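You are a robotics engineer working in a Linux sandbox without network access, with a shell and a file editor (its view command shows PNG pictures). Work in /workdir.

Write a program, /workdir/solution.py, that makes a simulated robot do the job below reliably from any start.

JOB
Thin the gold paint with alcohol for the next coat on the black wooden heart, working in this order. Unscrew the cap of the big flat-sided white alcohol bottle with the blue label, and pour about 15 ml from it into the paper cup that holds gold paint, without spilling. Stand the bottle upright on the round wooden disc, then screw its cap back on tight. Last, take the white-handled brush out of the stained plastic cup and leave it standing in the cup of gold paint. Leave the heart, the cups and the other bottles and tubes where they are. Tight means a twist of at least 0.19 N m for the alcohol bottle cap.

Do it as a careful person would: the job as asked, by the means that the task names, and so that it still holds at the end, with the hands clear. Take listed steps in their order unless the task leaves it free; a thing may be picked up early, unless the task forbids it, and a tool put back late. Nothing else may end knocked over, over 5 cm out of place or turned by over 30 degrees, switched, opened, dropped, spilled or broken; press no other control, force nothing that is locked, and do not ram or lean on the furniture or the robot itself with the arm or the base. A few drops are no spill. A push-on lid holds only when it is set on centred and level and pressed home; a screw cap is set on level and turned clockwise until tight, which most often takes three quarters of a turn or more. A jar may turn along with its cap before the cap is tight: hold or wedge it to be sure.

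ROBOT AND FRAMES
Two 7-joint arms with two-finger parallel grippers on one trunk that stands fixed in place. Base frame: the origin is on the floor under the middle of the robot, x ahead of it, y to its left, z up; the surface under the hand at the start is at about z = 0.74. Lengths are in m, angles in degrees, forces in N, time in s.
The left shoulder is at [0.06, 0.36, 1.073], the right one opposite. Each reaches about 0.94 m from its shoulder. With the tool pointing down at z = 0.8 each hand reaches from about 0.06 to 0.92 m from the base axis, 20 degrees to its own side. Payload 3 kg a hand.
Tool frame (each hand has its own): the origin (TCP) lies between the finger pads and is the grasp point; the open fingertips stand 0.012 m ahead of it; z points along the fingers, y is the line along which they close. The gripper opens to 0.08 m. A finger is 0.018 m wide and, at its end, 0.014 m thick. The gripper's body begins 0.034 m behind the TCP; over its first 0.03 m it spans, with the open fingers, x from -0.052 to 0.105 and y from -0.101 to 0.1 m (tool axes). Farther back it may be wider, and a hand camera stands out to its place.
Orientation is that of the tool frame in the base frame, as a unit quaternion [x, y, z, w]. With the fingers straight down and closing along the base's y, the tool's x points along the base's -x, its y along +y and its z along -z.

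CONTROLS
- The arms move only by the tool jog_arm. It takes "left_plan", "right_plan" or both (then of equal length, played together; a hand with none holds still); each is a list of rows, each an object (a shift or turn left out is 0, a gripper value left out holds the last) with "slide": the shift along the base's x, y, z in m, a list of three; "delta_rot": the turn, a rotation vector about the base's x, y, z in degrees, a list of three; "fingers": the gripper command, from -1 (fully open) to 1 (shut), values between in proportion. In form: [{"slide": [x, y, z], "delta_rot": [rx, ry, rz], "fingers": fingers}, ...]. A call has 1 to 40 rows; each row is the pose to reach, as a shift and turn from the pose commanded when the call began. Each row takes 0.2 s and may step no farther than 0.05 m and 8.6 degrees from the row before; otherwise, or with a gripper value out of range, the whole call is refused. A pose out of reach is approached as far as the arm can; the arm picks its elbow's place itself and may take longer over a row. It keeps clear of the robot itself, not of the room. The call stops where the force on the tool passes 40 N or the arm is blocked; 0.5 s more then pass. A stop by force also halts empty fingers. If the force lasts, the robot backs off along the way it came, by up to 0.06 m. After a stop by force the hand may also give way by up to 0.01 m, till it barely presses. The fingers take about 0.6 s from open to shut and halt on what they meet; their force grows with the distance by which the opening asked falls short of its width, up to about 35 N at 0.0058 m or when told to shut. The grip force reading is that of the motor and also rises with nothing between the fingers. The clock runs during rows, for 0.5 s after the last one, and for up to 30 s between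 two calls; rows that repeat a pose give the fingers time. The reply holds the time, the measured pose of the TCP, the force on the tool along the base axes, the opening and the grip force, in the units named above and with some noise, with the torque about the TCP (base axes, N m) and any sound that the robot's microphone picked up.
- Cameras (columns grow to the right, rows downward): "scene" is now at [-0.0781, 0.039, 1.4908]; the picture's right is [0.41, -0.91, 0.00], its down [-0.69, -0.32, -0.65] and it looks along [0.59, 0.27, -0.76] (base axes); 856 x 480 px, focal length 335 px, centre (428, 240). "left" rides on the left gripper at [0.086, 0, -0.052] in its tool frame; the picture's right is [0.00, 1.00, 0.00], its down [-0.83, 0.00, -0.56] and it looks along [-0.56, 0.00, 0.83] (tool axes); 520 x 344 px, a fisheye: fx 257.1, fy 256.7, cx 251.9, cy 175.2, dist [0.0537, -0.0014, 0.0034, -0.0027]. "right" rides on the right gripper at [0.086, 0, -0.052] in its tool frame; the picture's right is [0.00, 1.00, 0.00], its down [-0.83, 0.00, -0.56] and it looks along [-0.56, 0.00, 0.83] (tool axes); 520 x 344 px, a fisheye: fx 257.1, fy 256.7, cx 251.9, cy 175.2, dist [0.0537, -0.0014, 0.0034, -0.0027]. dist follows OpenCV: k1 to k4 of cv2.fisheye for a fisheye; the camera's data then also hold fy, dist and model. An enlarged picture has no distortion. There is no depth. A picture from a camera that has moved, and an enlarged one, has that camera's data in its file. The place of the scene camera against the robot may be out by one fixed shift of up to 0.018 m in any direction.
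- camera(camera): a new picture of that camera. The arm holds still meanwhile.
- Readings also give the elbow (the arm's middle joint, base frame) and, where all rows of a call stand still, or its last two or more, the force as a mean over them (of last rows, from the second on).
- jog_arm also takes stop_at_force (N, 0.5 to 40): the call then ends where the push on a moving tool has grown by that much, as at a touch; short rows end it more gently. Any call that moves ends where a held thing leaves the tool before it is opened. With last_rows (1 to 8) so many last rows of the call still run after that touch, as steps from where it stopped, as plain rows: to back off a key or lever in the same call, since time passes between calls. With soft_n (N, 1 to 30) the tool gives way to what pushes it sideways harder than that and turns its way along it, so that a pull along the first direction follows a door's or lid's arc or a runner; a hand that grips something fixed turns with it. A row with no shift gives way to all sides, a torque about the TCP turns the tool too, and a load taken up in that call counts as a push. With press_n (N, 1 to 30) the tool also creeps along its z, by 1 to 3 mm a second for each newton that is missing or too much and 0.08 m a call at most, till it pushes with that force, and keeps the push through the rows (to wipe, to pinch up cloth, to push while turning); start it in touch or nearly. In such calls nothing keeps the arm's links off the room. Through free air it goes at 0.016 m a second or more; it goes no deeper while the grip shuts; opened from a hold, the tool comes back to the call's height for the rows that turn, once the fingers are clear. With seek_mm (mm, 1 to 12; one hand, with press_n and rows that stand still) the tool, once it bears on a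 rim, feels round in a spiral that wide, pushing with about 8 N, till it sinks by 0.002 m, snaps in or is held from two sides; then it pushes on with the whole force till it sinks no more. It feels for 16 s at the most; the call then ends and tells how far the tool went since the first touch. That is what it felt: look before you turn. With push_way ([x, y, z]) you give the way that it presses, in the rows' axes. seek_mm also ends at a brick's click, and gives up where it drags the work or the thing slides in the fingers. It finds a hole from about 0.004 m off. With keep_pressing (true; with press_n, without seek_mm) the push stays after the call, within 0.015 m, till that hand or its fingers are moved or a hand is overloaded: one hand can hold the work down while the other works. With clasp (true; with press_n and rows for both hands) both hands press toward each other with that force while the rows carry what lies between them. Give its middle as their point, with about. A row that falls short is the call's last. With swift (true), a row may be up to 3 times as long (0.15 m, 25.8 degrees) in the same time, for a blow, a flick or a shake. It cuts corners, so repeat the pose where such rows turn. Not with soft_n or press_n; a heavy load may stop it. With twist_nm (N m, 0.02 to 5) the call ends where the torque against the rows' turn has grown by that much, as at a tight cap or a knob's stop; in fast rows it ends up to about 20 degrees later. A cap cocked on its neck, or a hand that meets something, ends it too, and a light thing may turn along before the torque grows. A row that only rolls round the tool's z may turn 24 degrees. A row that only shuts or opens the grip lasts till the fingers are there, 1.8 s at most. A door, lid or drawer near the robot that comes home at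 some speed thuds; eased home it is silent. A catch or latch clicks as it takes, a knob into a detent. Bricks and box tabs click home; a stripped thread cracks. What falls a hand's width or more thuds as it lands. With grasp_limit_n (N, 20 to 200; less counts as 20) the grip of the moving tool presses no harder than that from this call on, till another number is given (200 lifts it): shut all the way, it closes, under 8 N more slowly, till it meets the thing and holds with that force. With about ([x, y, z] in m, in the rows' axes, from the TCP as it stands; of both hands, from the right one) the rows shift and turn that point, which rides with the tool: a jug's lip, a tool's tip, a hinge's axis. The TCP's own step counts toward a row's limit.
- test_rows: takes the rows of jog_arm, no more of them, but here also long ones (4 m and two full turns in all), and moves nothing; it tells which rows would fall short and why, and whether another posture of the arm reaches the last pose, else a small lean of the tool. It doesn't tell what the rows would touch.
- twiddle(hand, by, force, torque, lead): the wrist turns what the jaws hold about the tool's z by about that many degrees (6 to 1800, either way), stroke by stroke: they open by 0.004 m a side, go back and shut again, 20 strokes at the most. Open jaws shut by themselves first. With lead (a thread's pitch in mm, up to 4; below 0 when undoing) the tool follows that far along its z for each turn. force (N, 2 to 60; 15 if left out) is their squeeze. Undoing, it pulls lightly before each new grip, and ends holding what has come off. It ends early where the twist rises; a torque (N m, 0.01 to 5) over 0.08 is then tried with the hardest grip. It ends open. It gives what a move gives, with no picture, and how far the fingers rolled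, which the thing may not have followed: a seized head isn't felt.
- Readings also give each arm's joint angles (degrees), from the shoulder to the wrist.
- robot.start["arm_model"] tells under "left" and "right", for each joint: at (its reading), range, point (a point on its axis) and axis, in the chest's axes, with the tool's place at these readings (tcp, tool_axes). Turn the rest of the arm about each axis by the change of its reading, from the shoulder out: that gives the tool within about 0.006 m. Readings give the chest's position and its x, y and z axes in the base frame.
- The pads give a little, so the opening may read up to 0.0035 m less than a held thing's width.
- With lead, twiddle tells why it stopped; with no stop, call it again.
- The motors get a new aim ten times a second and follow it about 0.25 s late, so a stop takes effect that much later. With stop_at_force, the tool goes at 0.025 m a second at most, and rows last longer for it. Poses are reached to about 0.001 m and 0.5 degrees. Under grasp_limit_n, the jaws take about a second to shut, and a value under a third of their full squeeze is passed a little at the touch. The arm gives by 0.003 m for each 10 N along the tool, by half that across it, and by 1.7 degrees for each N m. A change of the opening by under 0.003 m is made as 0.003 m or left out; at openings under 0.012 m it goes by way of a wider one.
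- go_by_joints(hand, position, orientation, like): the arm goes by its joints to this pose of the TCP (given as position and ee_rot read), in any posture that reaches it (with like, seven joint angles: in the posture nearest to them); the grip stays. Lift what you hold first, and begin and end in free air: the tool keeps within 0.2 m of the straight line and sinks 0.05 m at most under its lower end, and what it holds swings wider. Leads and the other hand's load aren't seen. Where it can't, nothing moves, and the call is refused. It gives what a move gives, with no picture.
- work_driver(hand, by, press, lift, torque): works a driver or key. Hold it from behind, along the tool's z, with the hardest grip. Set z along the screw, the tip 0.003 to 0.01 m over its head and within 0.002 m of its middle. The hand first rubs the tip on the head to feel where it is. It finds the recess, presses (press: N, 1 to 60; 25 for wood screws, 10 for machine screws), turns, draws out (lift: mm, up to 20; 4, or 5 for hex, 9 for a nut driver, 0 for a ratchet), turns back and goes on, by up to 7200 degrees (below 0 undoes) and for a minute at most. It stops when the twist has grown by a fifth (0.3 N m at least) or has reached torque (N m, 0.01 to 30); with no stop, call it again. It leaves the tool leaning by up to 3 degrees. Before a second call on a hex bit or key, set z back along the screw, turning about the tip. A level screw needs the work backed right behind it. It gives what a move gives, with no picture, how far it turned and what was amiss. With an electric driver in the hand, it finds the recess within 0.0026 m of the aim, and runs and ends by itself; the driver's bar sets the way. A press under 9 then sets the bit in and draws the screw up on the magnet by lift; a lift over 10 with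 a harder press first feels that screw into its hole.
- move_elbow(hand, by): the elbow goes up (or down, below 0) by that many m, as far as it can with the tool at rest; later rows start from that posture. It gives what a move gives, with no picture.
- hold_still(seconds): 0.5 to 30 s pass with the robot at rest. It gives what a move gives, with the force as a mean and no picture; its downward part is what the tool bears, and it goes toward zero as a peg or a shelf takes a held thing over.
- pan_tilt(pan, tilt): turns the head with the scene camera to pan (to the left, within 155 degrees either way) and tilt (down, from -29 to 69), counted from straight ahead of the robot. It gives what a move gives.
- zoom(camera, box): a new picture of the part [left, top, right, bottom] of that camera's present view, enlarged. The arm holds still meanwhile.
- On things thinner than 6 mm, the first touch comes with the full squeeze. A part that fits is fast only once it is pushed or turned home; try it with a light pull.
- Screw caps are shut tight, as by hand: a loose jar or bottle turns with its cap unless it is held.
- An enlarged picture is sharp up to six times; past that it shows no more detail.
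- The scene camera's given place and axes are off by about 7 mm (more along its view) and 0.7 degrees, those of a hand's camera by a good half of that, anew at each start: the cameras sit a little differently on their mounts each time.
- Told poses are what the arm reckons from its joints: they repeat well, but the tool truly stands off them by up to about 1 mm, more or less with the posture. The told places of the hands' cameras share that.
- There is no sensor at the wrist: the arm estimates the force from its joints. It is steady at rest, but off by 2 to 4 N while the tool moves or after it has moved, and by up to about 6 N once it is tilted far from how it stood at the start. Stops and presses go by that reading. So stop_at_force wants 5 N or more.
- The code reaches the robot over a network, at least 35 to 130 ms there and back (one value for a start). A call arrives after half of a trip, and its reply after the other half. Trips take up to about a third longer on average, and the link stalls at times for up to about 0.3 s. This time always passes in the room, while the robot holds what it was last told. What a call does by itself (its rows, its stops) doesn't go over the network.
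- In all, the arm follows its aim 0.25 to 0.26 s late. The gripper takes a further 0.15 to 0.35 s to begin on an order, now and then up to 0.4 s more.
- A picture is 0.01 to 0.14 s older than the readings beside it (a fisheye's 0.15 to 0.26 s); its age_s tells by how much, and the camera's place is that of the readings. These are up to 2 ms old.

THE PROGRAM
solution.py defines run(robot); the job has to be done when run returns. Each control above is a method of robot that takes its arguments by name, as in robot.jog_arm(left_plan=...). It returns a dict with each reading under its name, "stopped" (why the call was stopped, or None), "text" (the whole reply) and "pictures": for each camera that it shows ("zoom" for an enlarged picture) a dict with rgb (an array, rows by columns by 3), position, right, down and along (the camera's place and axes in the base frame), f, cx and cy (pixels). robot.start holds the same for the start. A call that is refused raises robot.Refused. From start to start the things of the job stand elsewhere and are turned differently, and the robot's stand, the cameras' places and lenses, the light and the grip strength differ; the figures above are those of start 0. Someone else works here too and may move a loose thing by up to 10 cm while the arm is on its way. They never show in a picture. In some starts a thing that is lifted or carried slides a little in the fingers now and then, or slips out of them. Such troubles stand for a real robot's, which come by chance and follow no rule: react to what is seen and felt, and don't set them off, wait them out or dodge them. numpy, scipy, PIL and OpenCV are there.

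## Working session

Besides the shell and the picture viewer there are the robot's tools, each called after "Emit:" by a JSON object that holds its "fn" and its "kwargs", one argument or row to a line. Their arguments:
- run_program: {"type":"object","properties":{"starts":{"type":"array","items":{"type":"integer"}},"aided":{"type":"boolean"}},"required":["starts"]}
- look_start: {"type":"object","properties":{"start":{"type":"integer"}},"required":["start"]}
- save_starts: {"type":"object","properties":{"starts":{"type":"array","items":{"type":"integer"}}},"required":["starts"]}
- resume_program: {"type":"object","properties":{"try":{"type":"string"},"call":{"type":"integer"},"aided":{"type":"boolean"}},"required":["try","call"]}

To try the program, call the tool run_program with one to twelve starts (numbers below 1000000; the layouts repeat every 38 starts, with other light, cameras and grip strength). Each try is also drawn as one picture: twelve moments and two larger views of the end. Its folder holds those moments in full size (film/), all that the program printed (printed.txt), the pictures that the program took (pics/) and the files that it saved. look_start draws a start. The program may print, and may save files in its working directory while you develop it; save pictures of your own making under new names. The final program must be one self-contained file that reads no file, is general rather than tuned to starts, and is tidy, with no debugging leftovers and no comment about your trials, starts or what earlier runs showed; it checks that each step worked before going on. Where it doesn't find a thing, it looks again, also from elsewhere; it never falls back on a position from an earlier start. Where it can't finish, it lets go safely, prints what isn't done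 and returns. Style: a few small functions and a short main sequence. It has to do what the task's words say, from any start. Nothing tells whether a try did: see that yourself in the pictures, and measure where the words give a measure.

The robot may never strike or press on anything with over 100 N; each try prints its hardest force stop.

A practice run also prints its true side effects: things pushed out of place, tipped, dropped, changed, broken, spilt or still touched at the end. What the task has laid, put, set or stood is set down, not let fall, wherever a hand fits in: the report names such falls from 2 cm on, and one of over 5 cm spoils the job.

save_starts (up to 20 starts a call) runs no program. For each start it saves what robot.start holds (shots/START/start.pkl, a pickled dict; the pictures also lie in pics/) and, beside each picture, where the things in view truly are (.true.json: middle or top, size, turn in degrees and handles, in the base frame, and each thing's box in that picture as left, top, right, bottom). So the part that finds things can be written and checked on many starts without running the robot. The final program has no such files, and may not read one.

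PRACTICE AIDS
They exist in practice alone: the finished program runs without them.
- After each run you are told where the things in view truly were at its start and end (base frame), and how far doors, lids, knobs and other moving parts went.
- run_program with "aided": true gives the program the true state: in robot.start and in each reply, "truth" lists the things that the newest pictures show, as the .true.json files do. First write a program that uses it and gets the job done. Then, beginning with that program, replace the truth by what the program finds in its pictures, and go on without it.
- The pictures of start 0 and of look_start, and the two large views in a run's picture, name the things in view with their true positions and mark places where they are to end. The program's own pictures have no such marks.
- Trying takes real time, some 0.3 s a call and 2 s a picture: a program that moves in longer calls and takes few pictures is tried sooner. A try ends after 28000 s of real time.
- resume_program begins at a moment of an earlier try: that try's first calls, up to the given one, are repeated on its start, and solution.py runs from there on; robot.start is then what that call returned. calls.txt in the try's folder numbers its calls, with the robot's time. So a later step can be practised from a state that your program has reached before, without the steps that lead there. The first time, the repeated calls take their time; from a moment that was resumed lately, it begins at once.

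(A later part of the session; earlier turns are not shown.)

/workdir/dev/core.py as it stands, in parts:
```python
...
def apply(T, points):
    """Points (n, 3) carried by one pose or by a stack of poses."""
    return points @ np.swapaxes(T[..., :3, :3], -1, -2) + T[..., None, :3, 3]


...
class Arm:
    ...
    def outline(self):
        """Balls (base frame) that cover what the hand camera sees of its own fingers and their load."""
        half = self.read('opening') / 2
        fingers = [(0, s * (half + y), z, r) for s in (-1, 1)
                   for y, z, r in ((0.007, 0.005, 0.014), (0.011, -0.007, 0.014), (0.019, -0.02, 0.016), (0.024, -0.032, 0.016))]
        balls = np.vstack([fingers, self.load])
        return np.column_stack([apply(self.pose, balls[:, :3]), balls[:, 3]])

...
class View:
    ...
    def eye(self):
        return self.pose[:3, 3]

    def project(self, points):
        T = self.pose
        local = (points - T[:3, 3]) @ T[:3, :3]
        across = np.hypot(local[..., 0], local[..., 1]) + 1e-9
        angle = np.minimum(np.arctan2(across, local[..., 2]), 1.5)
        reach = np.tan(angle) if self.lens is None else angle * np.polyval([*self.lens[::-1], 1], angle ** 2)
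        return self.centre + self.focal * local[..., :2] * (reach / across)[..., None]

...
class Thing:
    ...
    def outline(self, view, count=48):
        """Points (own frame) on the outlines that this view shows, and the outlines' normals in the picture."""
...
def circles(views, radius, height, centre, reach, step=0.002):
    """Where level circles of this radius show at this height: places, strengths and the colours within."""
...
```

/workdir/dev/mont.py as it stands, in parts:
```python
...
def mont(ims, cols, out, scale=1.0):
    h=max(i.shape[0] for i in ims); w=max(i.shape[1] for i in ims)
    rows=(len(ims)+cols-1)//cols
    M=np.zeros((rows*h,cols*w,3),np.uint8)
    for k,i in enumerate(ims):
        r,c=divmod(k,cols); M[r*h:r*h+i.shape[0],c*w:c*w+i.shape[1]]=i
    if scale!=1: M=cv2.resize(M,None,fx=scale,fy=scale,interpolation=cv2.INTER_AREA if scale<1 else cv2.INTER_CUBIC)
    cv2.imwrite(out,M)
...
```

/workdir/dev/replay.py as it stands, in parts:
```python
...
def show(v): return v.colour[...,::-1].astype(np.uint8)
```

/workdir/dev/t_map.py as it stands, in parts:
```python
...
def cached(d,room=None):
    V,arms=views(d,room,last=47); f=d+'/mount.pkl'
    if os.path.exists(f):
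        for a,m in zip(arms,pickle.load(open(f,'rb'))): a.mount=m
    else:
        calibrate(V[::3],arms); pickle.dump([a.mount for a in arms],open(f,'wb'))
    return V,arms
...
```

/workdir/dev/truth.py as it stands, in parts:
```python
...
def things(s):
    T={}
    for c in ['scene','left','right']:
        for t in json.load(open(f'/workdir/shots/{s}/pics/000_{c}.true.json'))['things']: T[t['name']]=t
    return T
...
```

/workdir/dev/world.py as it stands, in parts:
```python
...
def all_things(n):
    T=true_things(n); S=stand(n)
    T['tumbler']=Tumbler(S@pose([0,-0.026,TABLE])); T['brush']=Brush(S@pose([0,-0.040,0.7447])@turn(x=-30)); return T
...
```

```bash
cd /workdir; cat src/25_view.py src/28_things.py
```

```text
# ---------------------------------------------------------------- pictures

def blur(image, sigma):
    return cv2.GaussianBlur(image, (0, 0), sigma)


class View:
    """A picture of a hand camera, and the way between its pixels and the base frame."""

    def __init__(self, picture, arm):
        self.arm, self.tool = arm, arm.pose
        axes = Rotation.from_matrix(np.column_stack([picture[k] for k in ('right', 'down', 'along')]))
        self.nominal = pose(picture['position'], axes.as_matrix())
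        self.focal = np.array([picture['f'], picture.get('fy') or picture['f']])
        self.centre = np.array([picture['cx'], picture['cy']]) - 0.5
        self.lens = np.array(picture['dist']) if picture.get('model') == 'fisheye' else None
        self.develop(picture['rgb'])
        self.clear = self.unhidden()

    def develop(self, rgb):
        self.colour = np.ascontiguousarray(rgb, np.float32)
        self.grey = self.colour.mean(2)
        self.soft = blur(self.colour, 0.7 if self.lens is not None else 1.0)

    @property
    def pose(self):
        return self.nominal @ self.arm.mount

    @property
    def eye(self):
        return self.pose[:3, 3]

    def project(self, points):
        T = self.pose
        local = (points - T[:3, 3]) @ T[:3, :3]
        across = np.hypot(local[..., 0], local[..., 1]) + 1e-9
        angle = np.minimum(np.arctan2(across, local[..., 2]), 1.5)
        reach = np.tan(angle) if self.lens is None else angle * np.polyval([*self.lens[::-1], 1], angle ** 2)
        return self.centre + self.focal * local[..., :2] * (reach / across)[..., None]

    def bearings(self, pixels):
        """Directions of these pixels in the camera's own frame."""
        flat = (pixels - self.centre) / self.focal
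        reach = np.linalg.norm(flat, axis=-1, keepdims=True) + 1e-9
        angle = np.arctan(reach)
        for _ in range(0 if self.lens is None else 8):
            angle = reach / np.polyval([*self.lens[::-1], 1], angle ** 2)
        return np.concatenate([flat / reach * np.sin(angle), np.cos(angle)], -1)

    def sample(self, image, points):
        """What image holds where the points (n, m, 3) appear; 0 outside the picture."""
        return cv2.remap(image, self.project(points).astype(np.float32), None, cv2.INTER_LINEAR)

    def papery(self):
        """1 where the picture is bright and has no colour of its own."""
        light = blur(self.colour, 1)
        return ((light.min(2) > 0.8 * light.max(2)) & (light.mean(2) > 0.7 * np.percentile(self.grey, 95))
                & (light.mean(2) > 130)).astype(np.float32)

    def balanced(self):
        """The picture's colours as shares of the paper's white."""
        paper = self.colour[self.papery() * self.clear > 0]
        return self.soft / (np.median(paper, 0) if len(paper) > 500 else np.float32(200))

    def unhidden(self):
        """1 where neither the robot nor the lens's rim covers the room."""
        mask = np.zeros(self.grey.shape, np.uint8)
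        mask[2:-2, 2:-2] = 1
        if self.lens is not None:
            mask[self.bearings(np.moveaxis(np.indices(mask.shape)[::-1], 0, -1))[..., 2] < 0.52] = 0
        centres, radii = self.arm.other.balls(self.arm.other.joints)
        own = self.arm.outline()
        for *centre, radius in np.vstack([np.column_stack([centres[0], radii + 0.01]), own]):
            along = unit(centre - self.eye)
            if along @ self.pose[:3, 2] > 0.3:
                across = unit(np.cross(along, [0.3, 0.5, 0.1]))
                edge = centre + ring(radius, count=12) @ [across, np.cross(along, across), along]
                cv2.fillConvexPoly(mask, np.clip(self.project(edge), -9999, 9999).astype(np.int32), 0)
        return mask.astype(np.float32)


# ---------------------------------------------------------------- the things of the job

def slab(half_x, half_y, corner, height):
    """A level rectangle with rounded corners."""
    round_part = ring(corner, height, 24) @ turn(z=7.5)[:3, :3]
    return round_part + np.sign(round_part) * [half_x - corner, half_y - corner, 0]


def drum(radius, low, high):
    return np.vstack([ring(radius, low), ring(radius, high)])


class Thing:
    """A thing of known shape. Its outlines in a picture are those of its convex parts."""

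    parts = ()           # point sets in the thing's own frame
    solids = ()          # upright blocks that hold it: half sizes x and y, corner radius, foot, top
    balls = NO_LOAD      # balls that cover it while it is carried
    free = (0, 1)        # what a fit may change: shifts x, y, z, then turns about x, y, z

    def __init__(self, where):
        self.pose = where

    @property
    def place(self):
        return self.pose[:3, 3]

    def distance(self, points):
        local, gaps = (points - self.place) @ self.pose[:3, :3], []
        for half_x, half_y, corner, foot, top in self.solids:
            out = np.maximum(np.abs(local - UP * (foot + top) / 2) - [half_x - corner, half_y - corner, (top - foot) / 2], 0)
            gaps.append(np.hypot(np.maximum(np.hypot(out[..., 0], out[..., 1]) - corner, 0), out[..., 2]))
        return np.min(gaps, 0)

    def outline(self, view, count=48):
        """Points (own frame) on the outlines that this view shows, and the outlines' normals in the picture."""
        points, normals, covers = [], [], []
        for part in self.parts:
            pixels = view.project(apply(self.pose, part)).astype(np.float32)
            hull = cv2.convexHull(pixels, returnPoints=False)[:, 0]
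            hull = np.append(hull, hull[0])
            run = np.append(0, np.cumsum(np.linalg.norm(np.diff(pixels[hull], axis=0), axis=1)))
            steps = np.linspace(0, run[-1], count, endpoint=False)
            on = np.stack([np.interp(steps, run, column) for column in part[hull].T], 1)
            pixels = view.project(apply(self.pose, on))
            shown = [all(cv2.pointPolygonTest(cover, tuple(p), True) < -1 for cover in covers) for p in pixels]
            points.append(on[shown])
            normals.append(unit(np.roll(pixels, 1, 0) - np.roll(pixels, -1, 0))[shown, ::-1] * [-1, 1])
            if np.ptp(part[:, 2]) > 0:
                covers.append(pixels.astype(np.float32))
        return np.vstack(points), np.vstack(normals)

    def edges(self, view, reach):
        """Outline points, their normals, the nearest good edge of each within reach (m), and its weight."""
        points, normals = self.outline(view)
        pixels = view.project(apply(self.pose, points))
        scale = view.focal[0] / np.linalg.norm(self.place - view.eye)
        step = max(0.5, reach * scale / 12)
        span = np.arange(-15, 16) * step
        lines = (pixels[:, None] + span[:, None] * normals[:, None]).astype(np.float32)
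        seen = cv2.remap(view.clear, lines, None, cv2.INTER_NEAREST).min(1) > 0
        profile = cv2.remap(view.soft, lines, None, cv2.INTER_LINEAR)
        slope = np.linalg.norm(ndimage.gaussian_filter1d(profile, 1, axis=1, order=1, mode='nearest'), axis=2)
        slope /= min(step, 1) * (profile.mean((1, 2))[:, None] + 20)
        peak = (slope == ndimage.maximum_filter1d(slope, 3, axis=1))
        merit = (peak * slope / (slope + 0.06) * np.exp(-0.5 * (span / max(reach * scale * 0.6, 1.2)) ** 2))[:, 1:-1]
        best, rows = merit.argmax(1) + 1, np.arange(len(points))
        a, b, c = (slope[rows, best + k] for k in (-1, 0, 1))
        offset = span[best] + step * ((c - a) / np.maximum(4 * b - 2 * a - 2 * c, 1e-6)).clip(-1, 1)
        weight = b ** 2 / (b ** 2 + 0.02 ** 2) * (merit.max(1) > 0)
        return points[seen], normals[seen], (pixels + offset[:, None] * normals)[seen], weight[seen], scale

    def fit(self, views, reach=0.006, free=None):
        """Move the thing till its outlines lie on edges of the views; tells what share of them then does."""
        free, share = list(free or self.free), 0.0
        for reach in np.geomspace(reach, 0.001, 6):
            found = [(view, *self.edges(view, reach)) for view in views]
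            weight = np.concatenate([f[4] for f in found])
            if len(weight) < 12:
                return 0.0

            def moved(x):
                change = np.zeros(6)
                change[free] = x
                return self.pose @ pose(change[:3] / 1000) @ turn(*change[3:])

            def misses(x):
                T = moved(x)
                return np.concatenate([((view.project(apply(T, points)) - edge) * normals).sum(1)
                                       / max(reach * scale / 3, 0.5) for view, points, normals, edge, _, scale in found])
            x = optimize.least_squares(lambda x: np.append(misses(x) * weight, x / 10), np.zeros(len(free)),
                                       loss='cauchy', max_nfev=8).x
            share = np.mean(weight * (np.abs(misses(x)) < 1.5))
            self.pose = moved(x)
        return share


class Pads(Thing):
    """The dark pads of the open fingers."""
    CORNERS = np.array([(6.5, 40, 12), (6.5, 50.5, 12), (9.3, 48.8, -4.2), (9.3, 40, -4.2)]) / 1000
    parts = [np.vstack([CORNERS, CORNERS * [-1, 1, 1]])]
    parts += [parts[0] * [1, -1, 1]]
    free = (0, 1, 2)


class Disc(Thing):
    parts = [ring(0.05, 0.006)]
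    solids = [(0.05, 0.05, 0.05, 0, 0.006)]


class Cup(Thing):
    parts = [ring(0.0255, 0.055)]
    solids = [(0.0285, 0.0285, 0.0285, 0, 0.056)]


class Tumbler(Thing):
    parts = [ring(0.026, 0.061)]
    solids = [(0.027, 0.027, 0.027, 0, 0.062)]


class Brush(Thing):
    """Its frame begins at the tip of the hairs and runs up the handle."""
    parts = [np.vstack([drum(0.0039, 0.07, 0.15), ring(0.002, 0.16)])]
    solids = [(0.004, 0.004, 0.004, 0, 0.16)]
    balls = np.array([(0, 0, z, 0.006) for z in np.arange(0.004, 0.16, 0.014)])
    free = (0, 1, 2, 3, 4)


class Cap(Thing):
    parts = [ring(0.0138, 0.015), drum(0.0145, 0, 0.014)]
    solids = [(0.0145, 0.0145, 0.0145, 0, 0.015)]
    balls = np.array([(0, 0, 0.0075, 0.016)])


class Bottle(Thing):
    BODY = np.vstack([slab(0.038, 0.0255, 0.01, 0.004), slab(0.038, 0.0255, 0.01, 0.125), ring(0.013, 0.148)])
    CAPPED = [part + 0.154 * UP for part in Cap.parts] + [BODY]
    OPEN = [ring(0.0115, 0.166), drum(0.0125, 0.15, 0.166), BODY]
    parts = CAPPED
    solids = [(0.038, 0.0255, 0.01, 0, 0.128), (0.027, 0.02, 0.012, 0.128, 0.143), (0.0145, 0.0145, 0.0145, 0.143, 0.169)]
    balls = np.array([(x, y, z, 0.013) for x in (-0.026, 0, 0.026) for y in (-0.0135, 0.0135)
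                      for z in np.linspace(0.011, 0.117, 6)] + [(0, 0, 0.128, 0.022), (0, 0, 0.156, 0.014)])
    free = (0, 1, 5)
```

```bash
cd /workdir; cat src/29_calibrate.py src/30_room.py src/35_survey.py
```

```text
# ---------------------------------------------------------------- calibration of the hand cameras

def pad_sighting(views):
    """Where the TCP is told to be and where the finger pads show it, both from the camera."""
    view = copy.copy(views[0])
    view.develop(np.percentile([v.colour for v in views], 75, axis=0))
    view.clear = np.ones_like(view.clear)
    points, normals = Pads(view.tool).outline(view)
    shifts = np.array(list(itertools.product(np.arange(-0.015, 0.016, 0.0015), repeat=3)))
    pixels = view.project(apply(view.tool, points + shifts[:, None]))
    dark, bright = (cv2.remap(np.log(view.grey + 20), (pixels + k * normals).astype(np.float32), None, cv2.INTER_LINEAR)
                    for k in (-3, 3))
    pads = Pads(view.tool @ pose(shifts[(bright - dark).sum(1).argmax()]))
    pads.fit([view], 0.002)
    return apply(np.linalg.inv(view.pose), np.array([view.tool[:3, 3], pads.place]))


def matched_rays(views):
    """For pairs of views, the bearings of the features that show in both."""
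    sift, found, pairs = cv2.SIFT_create(contrastThreshold=0.02), [], []
    for view in views:
        large, mask = (cv2.resize(a.astype(np.uint8), None, fx=2, fy=2) for a in (view.grey, view.clear))
        keys, looks = sift.detectAndCompute(large, mask)
        if len(keys) > 8:
            found.append((view, view.bearings(cv2.KeyPoint_convert(keys) / 2 - 0.375), looks))
    for (a, rays_a, looks_a), (b, rays_b, looks_b) in itertools.combinations(found, 2):
        if 0.1 < np.linalg.norm(a.eye - b.eye) < 0.5:
            i = np.array([(m.queryIdx, m.trainIdx) for m, n in cv2.BFMatcher().knnMatch(looks_a, looks_b, 2)
                          if m.distance < 0.75 * n.distance], int).reshape(-1, 2)
            pairs.append((a, b, rays_a[i[:, 0]], rays_b[i[:, 1]]))
    return pairs


def calibrate(views, arms):
    """Find how the cameras truly sit: their place from the pads, their turn from matched features."""
    sightings = [pad_sighting([view for view in views if view.arm is arm]) for arm in arms]
    pairs = matched_rays(views)

    def misses(x):
        for arm, (told, seen), spin in zip(arms, sightings, x.reshape(-1, 3)):
            arm.mount = pose(told) @ turn(*spin) @ pose(-seen)
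        out = []
        for a, b, rays_a, rays_b in pairs:
            p, q, base = rays_a @ a.pose[:3, :3].T, rays_b @ b.pose[:3, :3].T, b.eye - a.eye
            m, n = np.cross(base, p), np.cross(base, q)
            out.append(np.degrees((m * q).sum(1) / np.sqrt((m * m + n * n).sum(1))))
        return np.concatenate(out)

    x = np.zeros(3 * len(arms))
    for gate in (1.5, 0.5, 0.25):
        near = np.abs(misses(x)) < gate
        x = optimize.least_squares(lambda x: np.append(misses(x)[near], x / 10), x, loss='cauchy', f_scale=gate / 5).x
    misses(x)


# ---------------------------------------------------------------- the map of the room

def level_grid(centre, reach, height, step=0.002):
    a = np.arange(-reach, reach + step / 2, step)
    return np.stack(np.broadcast_arrays(centre[0] + a[:, None], centre[1] + a, height), -1)


def stereo(views, step=0.002):
    """Points on the edges that three nearby views show, found by sweeping a level plane."""
    eye, flats = views[0].eye, []
    grid = level_grid(eye, 0.62, TABLE, step)
    for view in views:
        flat = np.log(view.sample(view.colour, grid) + 12).mean(2)
        clear = cv2.erode(view.sample(view.clear, grid), np.ones((11, 11)))
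        flats.append((blur(flat, 0.8) - blur(flat, 3), clear))
    first, seen = flats[0]
    energy, gains = blur(first * first, 2.2), np.arange(0.3, 2.5, 0.025)
    match = np.zeros((len(gains), *first.shape), np.float32)
    for (k, gain), (view, images) in itertools.product(enumerate(gains), zip(views[1:], flats[1:])):
        base = view.eye - eye
        scale = (view.eye[2] - TABLE) / (eye[2] - TABLE + base[2] * gain)
        x, y = base[:2] * (1 - scale * gain) / step + (1 - scale) * (len(grid) - 1) / 2
        other, clear = (cv2.warpAffine(image, np.array([[scale, 0, y], [0, scale, x]]), first.shape,
                                       flags=cv2.INTER_LINEAR | cv2.WARP_INVERSE_MAP) for image in images)
        match[k] += clear * blur(first * other, 2.2) / np.sqrt(energy * blur(other * other, 2.2) + 1e-12) / 2
    best = match.argmax(0).clip(1, len(gains) - 2)[None]
    a, b, c = (np.take_along_axis(match, best + k, 0)[0] for k in (-1, 0, 1))
    for k in range(-4, 5):
        np.put_along_axis(match, (best + k).clip(0, len(gains) - 1), -1, 0)
    gain = gains[best[0]] + 0.025 * ((c - a) / np.maximum(4 * b - 2 * a - 2 * c, 1e-6)).clip(-1, 1)
    good = (b > 0.85) & (1 - match.max(0) > 2.5 * (1 - b)) & (seen > 0.99)
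    good &= (energy > 0.004 ** 2) & (first ** 2 > 0.5 * energy)
    return eye + (grid - eye)[good] / gain[good][:, None]


def sights(stations, points):
    """How many of the stations have each point (n, m, 3) in all their views."""
    return sum(np.min([view.sample(view.clear, points) for view in views], 0) for views in stations)


def agreed(stations):
    """The stereo points that another station found as well, or that no other one could see."""
    clouds, kept = [stereo(views) for views in stations], []
    for i, cloud in enumerate(clouds):
        others = spatial.cKDTree(np.vstack(clouds[:i] + clouds[i + 1:]))
        shared = np.isfinite(others.query(cloud, [4], distance_upper_bound=0.012)[0][:, 0])
        rest = stations[:i] + stations[i + 1:]
        alone = np.concatenate([sights(rest, part[None])[0] for part in np.array_split(cloud, 9)]) < 0.5
        kept.append(cloud[shared | alone])
    return np.vstack(kept)


class Room:
    """Distance to what stands on and round the table: a height map, and balls for the things of the job."""

    STEP = 0.006
    CELLS = level_grid([0.6, 0], 0.96, TABLE, STEP)
    UNSEEN = 1.0

    def __init__(self):
        self.things = []
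        self.paper = np.zeros(self.CELLS.shape[:2], bool)
        self.set_height(np.full(self.paper.shape, self.UNSEEN))

    def index(self, points):
        return (points - self.CELLS[0, 0])[..., :3] / self.STEP

    def set_height(self, height):
        self.height = height
        levels = np.arange(TABLE, 1.15, self.STEP)
        solid = (levels < height[..., None]) & (height[..., None] > TABLE + 0.014)
        self.field = (ndimage.distance_transform_edt(~solid) * self.STEP).astype(np.float32)

    def distance(self, points, skip=()):
        gap = ndimage.map_coordinates(self.field, np.moveaxis(self.index(points), -1, 0), order=1, mode='nearest')
        for thing in self.things:
            if thing not in skip:
                gap = np.minimum(gap, thing.distance(points))
        return gap

    def survey(self, stations):
        """Map all that the stations show but for the things of the job."""
        points = agreed(stations)
        for thing in self.things:
            points = points[thing.distance(points) > 0.009]
        i, j = self.index(points).round().astype(int).clip(0, len(self.paper) - 1).T[:2]
        top = np.zeros(self.paper.shape)
        np.maximum.at(top, (i, j), np.maximum(points[:, 2], TABLE))
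        white, seen = np.zeros((2, *top.shape))
        for views in stations:
            seen += views[0].sample(views[0].clear, self.CELLS)
            white += views[0].sample(views[0].clear * views[0].papery(), self.CELLS)
        self.paper = (white > 0.6 * seen) & (seen > 1.5) & (top < TABLE + 0.014)
        top[(white > 0.5) & (top == 0)] = TABLE
        nearest = ndimage.distance_transform_edt(top == 0, return_distances=False, return_indices=True)
        height = np.where(top > 0, top, ndimage.maximum_filter(top, 5)[tuple(nearest)])
        self.set_height(np.where(sights(stations, self.CELLS + 0.18 * UP) > 0.5, height, np.maximum(height, self.UNSEEN)))


# ---------------------------------------------------------------- finding the things

def station(arm):
    """Three pictures from places a little apart."""
    home, views = arm.pose, [arm.picture()]
    for shift in ([-0.05, 0, 0], [0, 0.05 * arm.sign * np.sign(0.36 - arm.sign * home[1, 3]), 0]):
        arm.move(pose(shift) @ home, speed=0.25)
        views.append(arm.picture())
    return views


def tour(arm, count=9):
    """Stations that between them show all that this arm reaches, each part several times."""
    cells = level_grid([0.64, arm.sign * 0.3], 0.44, TABLE + 0.17, 0.04).reshape(-1, 3)
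    cells = cells[np.linalg.norm(cells - arm.points[0], axis=1) < 1.08]
    eyes = np.array([(x, arm.sign * y, 1.24) for x in (0.28, 0.46, 0.64, 0.8) for y in (0.1, 0.32, 0.54)])
    leans = np.vstack([np.zeros(3), ring(0.2, count=6)]) - 0.5 * UP
    tools = aimed(np.repeat(eyes, len(leans), 0), (eyes[:, None] + leans).reshape(-1, 3), range(0, 360, 45))
    scores, postures = arm.postures(tools[:, None], need=0.02, seeds=4)
    probe = arm.picture()
    shown = probe.sample(cv2.erode(probe.clear, np.ones((41, 41))), apply(probe.tool @ np.linalg.inv(tools), cells))
    shown *= np.linalg.norm(cells - (tools @ CAMERA)[:, None, :3, 3], axis=2) < 0.5
    wanted, stations = np.ones(len(cells)), []
    for _ in range(count):
        gain = shown @ wanted
        i = arm.travel(0.15 * scores + gain / gain[np.isfinite(scores)].max(), postures)
        stations.append(station(arm))
        wanted *= 1 - 0.7 * shown[i]
        scores[np.abs(tools - tools[i]).max((1, 2)) < 0.4] -= 2
    return stations


def circles(views, radius, height, centre, reach, step=0.002):
    """Where level circles of this radius show at this height: places, strengths and the colours within."""
    grid = level_grid(centre, reach, height, step)
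    total = np.zeros((*grid.shape[:2], 6), np.float32)
    for view in views:
        weight = cv2.erode(view.sample(view.clear, grid), np.ones((5, 5)))
        weight *= (np.linalg.norm(grid - view.eye, axis=2) < 1.45 * (view.eye[2] - height)) / (view.eye[2] - height)
        flat = view.sample(view.balanced(), grid)
        gx, gy = (cv2.Sobel(np.log(flat + 0.1), cv2.CV_32F, *d, scale=1 / 8) for d in ((0, 1), (1, 0)))
        power = (gx * gx + gy * gy).sum(2) + 0.015 ** 2
        slopes = [(gx * gx - gy * gy).sum(2) / power, (2 * gx * gy).sum(2) / power]
        total += weight[..., None] * np.dstack([np.ones_like(power), *slopes, flat])
    x, y, _ = np.moveaxis(level_grid([0, 0], round(radius / step + 3) * step, 0, step), 2, 0)
    rim, angle = np.exp(-0.5 * ((np.hypot(x, y) - radius) / step * 1.5) ** 2), 2 * np.arctan2(y, x)
    seen, a, b = (cv2.filter2D(total[..., i], -1, k * rim / rim.sum())
                  for i, k in enumerate((1, np.cos(angle), np.sin(angle))))
    strength = (a + b) / (np.maximum(seen, 0) + 3)
    within = cv2.filter2D(total, -1, 1.0 * (np.hypot(x, y) < 0.7 * radius))
    peaks = (strength == ndimage.maximum_filter(strength, 9)) & (strength > 0.15)
    order = np.argsort(-strength[peaks])
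    return grid[peaks][order], strength[peaks][order], (within[peaks][:, 3:] / within[peaks][:, :1])[order]
```

```bash
cd /workdir; cat dev/world.py dev/fake.py dev/harness.py dev/x_survey.py dev/replay.py dev/build.sh
```

```text
from t_fit import *
def stand(n):
    """table frame -> base frame of layout n"""
    b=truth.things(n%38)['art brush']; a=round((b['yaw']-179)/45)*45
    return pose([*b['centre'][:2],0])@turn(z=a)
def all_things(n):
    T=true_things(n); S=stand(n)
    T['tumbler']=Tumbler(S@pose([0,-0.026,TABLE])); T['brush']=Brush(S@pose([0,-0.040,0.7447])@turn(x=-30)); return T
def synthetic(n):
    W=np.load('/workdir/dev/world.npz'); room=Room(); T=all_things(n); room.things=list(T.values())
    P=apply(np.linalg.inv(stand(n)),Room.CELLS.reshape(-1,3)); ij=((P[:,:2]-W['o'])/0.003).round().astype(int).clip(0,len(W['h'])-1)
    h=W['h'][ij[:,0],ij[:,1]].reshape(room.paper.shape); room.paper=W['p'][ij[:,0],ij[:,1]].reshape(room.paper.shape)
    room.set_height(h); return room,T
if __name__=='__main__':
    o=np.array([-1.1,-1.2]); g=np.stack(np.broadcast_arrays(o[0]+np.arange(700)[:,None]*0.003,o[1]+np.arange(700)*0.003,TABLE),-1)
    H=[];PP=[]
    for d in sorted(glob.glob('/workdir/runs/012_*')):
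        n=int(d.split('start')[-1]); V,arms=cached(d); room=Room(); room.things=list(all_things(n).values()); st=[V[i:i+3] for i in range(0,len(V),3)]; room.survey(st)
        B=apply(stand(n),g); ij=room.index(B).round().astype(int)[...,:2].clip(0,len(room.paper)-1)
        ok=(sights(st,Room.CELLS+0.18*UP)>1.5)[ij[...,0],ij[...,1]]&(B[...,0]>0.2)
        H.append(np.where(ok,room.height[ij[...,0],ij[...,1]],np.nan)); PP.append(room.paper[ij[...,0],ij[...,1]]); print(d,flush=True)
    h=np.nan_to_num(np.nanpercentile(H,65,axis=0),nan=TABLE); p=np.mean(PP,0)>0.3
    np.savez('world.npz',h=h,p=p&(h<TABLE+0.014),o=o)
import sys; sys.path.insert(0,'/workdir/dev')
import numpy as np, core, truth
from scipy.spatial.transform import Rotation
class Fake:
    """kinematic stand-in for the robot"""
    class Refused(Exception): pass
    def __init__(s,n):
        s.start=truth.start(n); s.st={k:v for k,v in s.start.items() if k!='pictures'}
        s.arms={h:core.Arm(None,s.st,h,None) for h in('left','right')}; s.n=0
    def _set(s,h,q):
        T=s.arms[h].forward(q)[0][0]
        s.st[h+'_joint angles']=q.tolist(); s.st[h+'_position']=T[:3,3].tolist(); s.st[h+'_ee_rot']=Rotation.from_matrix(T[:3,:3]).as_quat().tolist()
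    def go_by_joints(s,hand,position,orientation,like):
        s._set(hand,np.array(like)); s.st['clock']+=1.5; s.n+=1; return dict(s.st,stopped=None)
    def jog_arm(s,left_plan=None,right_plan=None,**k):
        for h,pl in(('left',left_plan),('right',right_plan)):
            if not pl: continue
            a=s.arms[h]; T0=a.pose; q=a.joints[None]
            for r in pl:
                G=core.pose(T0[:3,3]+r.get('slide',[0,0,0]),core.turn(*r.get('delta_rot',[0,0,0]))[:3,:3]@T0[:3,:3])
                q,ok=a.inverse(G[None],q)
                if 'fingers' in r: s.st[h+'_opening']=(1-r['fingers'])*0.04
            if not ok[0]: print('   fake: fell short')
            s._set(h,q[0]); s.st['clock']+=0.2*len(pl)+0.5
        s.n+=1
        return dict(s.st,stopped=None)
    def camera(s,camera): return {'pictures':{}}
def _cam(s,camera):
    p=dict(s.start['pictures'][camera]); T=s.arms[camera].pose@core.CAMERA
    p.update(position=T[:3,3],right=T[:3,0],down=T[:3,1],along=T[:3,2]); return {'pictures':{camera:p}}
Fake.camera=_cam
Fake.hold_still=lambda s,seconds: dict(s.st,stopped=None)
import json,time,numpy as np
class Logged:
    def __init__(s,robot):
        s._r=robot; s.start=robot.start; s.Refused=robot.Refused; s._f=open('log.jsonl','w'); s._t=time.time(); s.truth={}
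        s._w('start',{},robot.start)
    def _w(s,name,k,r):
        for t in r.get('truth') or []: s.truth[t['name']]=t
        s._f.write(json.dumps({'name':name,'wall':round(time.time()-s._t,1),'args':k,'r':{a:b for a,b in r.items() if a not in('pictures','text')},'tail':r.get('text','').split('head pan')[-1][-300:]},default=lambda o:np.asarray(o).tolist())+'\n'); s._f.flush()
    def __getattr__(s,name):
        def f(**k):
            try: r=getattr(s._r,name)(**k)
            except s.Refused as e:
                print('  REFUSED',name,str(e)[:200]); s._w(name,k,{'refused':str(e)}); raise
            s._w(name,k,r)
            if r.get('stopped'): print('  stopped:',name,r['stopped'][:150])
            return r
        return f

def run(robot):
    import sys,time; sys.path.insert(0,'/workdir/dev'); from harness import Logged
    robot=Logged(robot); state=dict(robot.start); room=Room()
    L,R=[Arm(robot,state,s,room) for s in('left','right')]; L.other,R.other=R,L
    S=[]
    for arm in (R,L):
        arm.other.park()
        S+=tour(arm)
    return S
import sys; sys.path.insert(0,'/workdir/dev')
import json,glob,cv2,numpy as np, core, truth
np.set_printoptions(precision=4,suppress=True,linewidth=160)
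def pic(f):
    p=json.load(open(f[:-4]+'.json')); p['rgb']=cv2.imread(f)[...,::-1].copy(); return p
def views(d,room=None,first=0,last=10**6,hook=None):
    """Rebuild the views of a logged run."""
    n=int(d.rstrip('/').split('start')[-1]); log=[json.loads(l) for l in open(d+'/log.jsonl')]
    state={k:v for k,v in truth.start(n%38).items() if k!='pictures'}; state.update(log[0]['r'])
    L,R=[core.Arm(None,state,s,room) for s in('left','right')]; L.other,R.other=R,L
    files=[f for f in sorted(glob.glob(d+'/pics/*.png'),key=lambda f:int(f.split('/')[-1].split('_')[0])) if int(f.split('/')[-1].split('_')[0])>0]
    out=[]; k=0
    for e in log[1:]:
        state.update(e['r'])
        if e['name'] in('camera','zoom') and 'refused' not in e['r']:
            f=files[k]; k+=1; c=e['args']['camera']
            if c=='scene' or not first<=k-1<=last: continue
            v=core.View(pic(f),L if c=='left' else R); v.file=f; v.state=dict(state); out.append(v)
    return out,(L,R)
def show(v): return v.colour[...,::-1].astype(np.uint8)
#!/bin/bash
# build.sh [extra.py] : solution.py = src/*.py + extra
cd /workdir; cat src/[0-9]*.py > dev/core.py; cat dev/core.py $1 > solution.py; python3 -m py_compile solution.py && wc -l solution.py
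```

```bash
cd /workdir; cat dev/truth.py dev/t_fit.py dev/t_map.py dev/t_det.py; ls runs; ls shots | wc -l; python3 - <<'E'
import sys; sys.path.insert(0,'dev')
import truth,json
print(json.dumps(truth.things(13),indent=0)[:200])
for k,v in truth.things(13).items(): print(k,{a:b for a,b in v.items() if a not in('box','name')})
E
```

```text
import json,pickle,glob,numpy as np
def things(s):
    T={}
    for c in ['scene','left','right']:
        for t in json.load(open(f'/workdir/shots/{s}/pics/000_{c}.true.json'))['things']: T[t['name']]=t
    return T
def start(s): return pickle.load(open(f'/workdir/shots/{s}/start.pkl','rb'))
from t_map import *
def true_things(n):
    T=truth.things(n%38); out={}
    for k,c,name in(('disc',Disc,'round blank'),('cup',Cup,'gold paint cup'),('bottle',Bottle,'alcohol bottle')):
        t=T[name]; out[k]=c(pose([*t['centre'][:2],TABLE])@turn(z=t['yaw']*(k=='bottle')))
    return out
def overlay(v,th,size=200,half=None,found=True):
    pts,nor,edge,w,scale=th.edges(v,0.002); pix=v.project(apply(th.pose,pts))
    if len(pix)<3: return np.zeros((size,size,3),np.uint8)
    c=(pix.max(0)+pix.min(0))/2; half=half or np.ptp(pix,axis=0).max()*0.65; k=size/2/half
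    M=np.array([[k,0,size/2-k*c[0]],[0,k,size/2-k*c[1]]]); im=cv2.warpAffine(show(v),M,(size,size),flags=cv2.INTER_CUBIC)
    for p in pix: cv2.circle(im,tuple(((p*k+M[:,2])*16).astype(int)),14,(0,200,0),-1,cv2.LINE_AA,4)
    return im
if __name__=='__main__':
  for d in sys.argv[1:]:
    V,arms=cached(d); n=int(d.split('start')[-1]); print(d)
    for a in arms:
        print(' ',a.side,'mount',a.mount[:3,3]*1000,end=' ')
        for k,th in true_things(n).items():
            p0=th.place.copy(); U=[v for v in V if v.arm is a and np.linalg.norm(v.eye[:2]-p0[:2])<0.4]
            s=th.fit(U,0.008,free=list(th.free)+[2]) if U else 0
            print(k,len(U),round(s,2),np.round((th.place-p0)*1000,1),end=' ')
        print()
import sys; sys.path.insert(0,'/workdir/dev')
from replay import *; from core import *; from mont import mont; import time,pickle,os
def cached(d,room=None):
    V,arms=views(d,room,last=47); f=d+'/mount.pkl'
    if os.path.exists(f):
        for a,m in zip(arms,pickle.load(open(f,'rb'))): a.mount=m
    else:
        calibrate(V[::3],arms); pickle.dump([a.mount for a in arms],open(f,'wb'))
    return V,arms
_st=core.stereo
def stereo_cached(views):
    f=views[0].file[:-4]+'.cloud.npy'
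    if not os.path.exists(f): np.save(f,_st(views).astype(np.float32))
    return np.load(f).astype(float)
core.stereo=stereo_cached
def draw(room):
    im=cv2.applyColorMap(np.clip((room.height-0.72)/0.28*255,0,255).astype(np.uint8),cv2.COLORMAP_TURBO)
    im[room.paper]=230
    return cv2.resize(im[::-1,::-1][40:270],None,fx=2,fy=2,interpolation=cv2.INTER_NEAREST)
if __name__=='__main__':
    ims=[]
    for d in sys.argv[1:]:
        t=time.time(); V,arms=cached(d); t1=time.time()
        room=Room(); room.survey([V[i:i+3] for i in range(0,len(V),3)]); print(d,t1-t,time.time()-t1)
        ims.append(draw(room))
    mont(ims,3,'/workdir/dev/m0.png')
from t_fit import *
for d in sys.argv[1:]:
    V,arms=cached(d); n=int(d.split('start')[-1]); T=true_things(n); br=truth.things(n%38)['art brush']; print(d)
    for k,r,h in(('disc',0.05,0.746),('cup',0.0255,0.795),('bottle',0.0142,0.908)):
        t=time.time(); P,S,C=circles(V[::3]+V[1::3],r,h,[0.62,0],0.66)
        print(' ',k,round(time.time()-t,1),' | '.join(('*' if np.linalg.norm(p[:2]-T[k].place[:2])<0.008 else 'B' if k=='cup' and np.linalg.norm(p[:2]-br['centre'][:2])<0.035 else '')+f'{s:.2f} {c[0]:.2f},{c[1]:.2f},{c[2]:.2f}' for p,s,c in list(zip(P,S,C))[:(6 if k=='cup' else 3)]))
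003_start5
004_start13
005_start13
006_start13
007_start13
008_start13
009_start13
010_start13
011_start0
011_start23
011_start3
011_start31
012_start38
012_start41
012_start43
012_start46
012_start47
012_start51
012_start55
012_start61
012_start64
012_start69
012_start74
012_start75
38
{
"alcohol bottle": {
"name": "alcohol bottle",
"centre": [
0.93,
0.114,
0.823
],
"size": [
0.076,
0.051,
0.166
],
"yaw": 92.0,
"tilt": 0,
"foot_top_z": [
0.74,
0.906
],
"box": [
341,
223,
377,
253
]

alcohol bottle {'centre': [0.93, 0.114, 0.823], 'size': [0.076, 0.051, 0.166], 'yaw': 92.0, 'tilt': 0, 'foot_top_z': [0.74, 0.906]}
gold paint cup {'centre': [0.499, 0.133, 0.768], 'size': [0.054, 0.054, 0.056], 'yaw': 99.0, 'tilt': 0, 'foot_top_z': [0.74, 0.796]}
round blank {'centre': [0.35, -0.15, 0.743], 'size': [0.1, 0.1, 0.006], 'yaw': -14.0, 'tilt': 0, 'foot_top_z': [0.74, 0.746]}
art brush {'centre': [0.822, 0.133, 0.814], 'size': [0.008, 0.008, 0.16], 'yaw': 179.0, 'tilt': 30, 'foot_top_z': [0.743, 0.885]}
gold paint flip lid {'centre': [0.532, -0.154, 0.836], 'handles': [[0.541, -0.166, 0.837]], 'moves': 'turns', 'axis': [-0.82, -0.57, 0.0], 'pivot': [0.524, -0.142, 0.832], 'now': -0.0, 'shut_open': [0.0, 150.0]}
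pearl paint flip lid {'centre': [0.557, -0.098, 0.836], 'handles': [[0.548, -0.109, 0.837]], 'moves': 'turns', 'axis': [-0.77, 0.64, 0.0], 'pivot': [0.566, -0.087, 0.832], 'now': -0.0, 'shut_open': [0.0, 150.0]}
gold paint cap {'centre': [0.532, -0.154, 0.824], 'size': [0.027, 0.027, 0.016], 'yaw': -1.0, 'tilt': 0, 'foot_top_z': [0.816, 0.831]}
pearl paint cap {'centre': [0.557, -0.098, 0.824], 'size': [0.027, 0.027, 0.016], 'yaw': -5.0, 'tilt': 0, 'foot_top_z': [0.816, 0.831]}
gold paint bottle {'centre': [0.532, -0.154, 0.784], 'size': [0.033, 0.033, 0.088], 'yaw': -1.0, 'tilt': 0, 'foot_top_z': [0.74, 0.828]}
pearl paint bottle {'centre': [0.557, -0.098, 0.784], 'size': [0.033, 0.033, 0.088], 'yaw': -5.0, 'tilt': 0, 'foot_top_z': [0.74, 0.828]}
texture paste tube {'centre': [0.68, 0.189, 0.837], 'size': [0.055, 0.039, 0.157], 'yaw': 169.0, 'tilt': 180, 'foot_top_z': [0.759, 0.916]}
red paint tube {'centre': [0.623, 0.16, 0.83], 'size': [0.045, 0.037, 0.157], 'yaw': 173.0, 'tilt': 180, 'foot_top_z': [0.752, 0.909]}
red stir stick {'centre': [0.577, 0.046, 0.791], 'size': [0.01, 0.002, 0.114], 'yaw': -20.0, 'tilt': 36, 'foot_top_z': [0.744, 0.838]}
portion cup {'centre': [0.691, -0.299, 0.766], 'size': [0.072, 0.072, 0.052], 'yaw': 157.0, 'tilt': 180, 'foot_top_z': [0.74, 0.792]}
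tote lid {'centre': [0.525, 0.645, 0.886], 'size': [0.578, 0.398, 0.012], 'yaw': -90.0, 'tilt': 0, 'foot_top_z': [0.88, 0.892]}
```

View /workdir/start0/pics/000_scene.png

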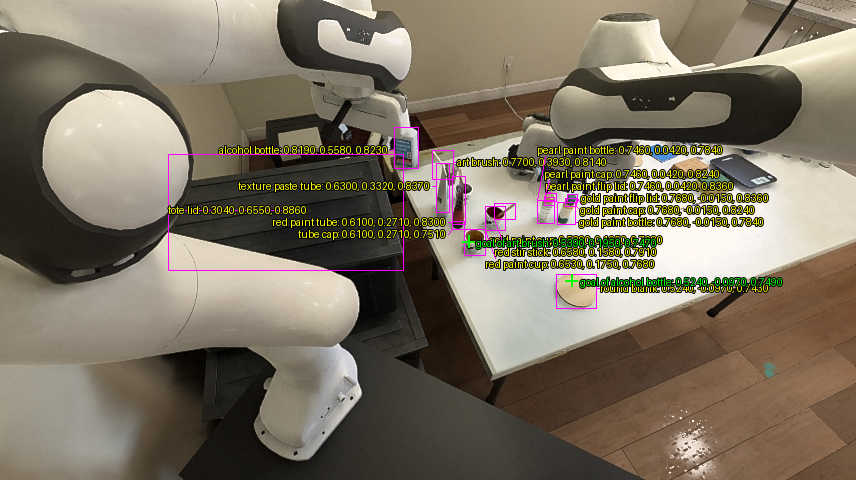

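```bash
cd /workdir/dev; cat > t_brush.py <<'E'
from world import *
ims=[]
for d in ['../runs/012_start43','../runs/012_start41','../runs/012_start38']:
    V,arms=cached(d); n=int(d.split('start')[-1]); T=all_things(n); br=truth.things(n%38)['art brush']
    print(d,br['centre'],br['yaw'], T['tumbler'].place)
    P,S,C=circles(V[::3]+V[1::3],0.026,0.801,br['centre'],0.08); print(P[:3],S[:3],C[:3])
    U=sorted(V[::3],key=lambda v:np.linalg.norm(v.eye[:2]-br['centre'][:2]))[:4]
    for v in U:
        pix=v.project(np.array([br['centre']]))[0]; k=3; M=np.array([[k,0,150-k*pix[0]],[0,k,150-k*pix[1]]]); im=cv2.warpAffine(show(v),M,(300,300),flags=cv2.INTER_CUBIC)
        for th in (T['tumbler'],T['brush']):
            for p in v.project(apply(th.pose,th.outline(v)[0])): cv2.circle(im,tuple(((p*k+M[:,2])*16).astype(int)),14,(0,200,0),-1,cv2.LINE_AA,4)
        ims.append(im)
mont(ims,4,'/workdir/dev/m0.png')
E
python3 t_brush.py
```

```text
../runs/012_start43 [0.822, 0.133, 0.814] 179.0 [0.822 0.107 0.74 ]
[[0.822 0.107 0.801]] [0.505] [[0.6122 0.5621 0.5718]]
../runs/012_start41 [0.478, -0.433, 0.814] -1.0 [ 0.478 -0.407  0.74 ]
[[ 0.478 -0.407  0.801]] [0.5355] [[0.5951 0.5591 0.5679]]
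../runs/012_start38 [0.77, 0.393, 0.814] -136.0 [0.7884 0.3746 0.74  ]
[[0.792 0.375 0.801]] [0.5048] [[0.6597 0.6238 0.6289]]
```

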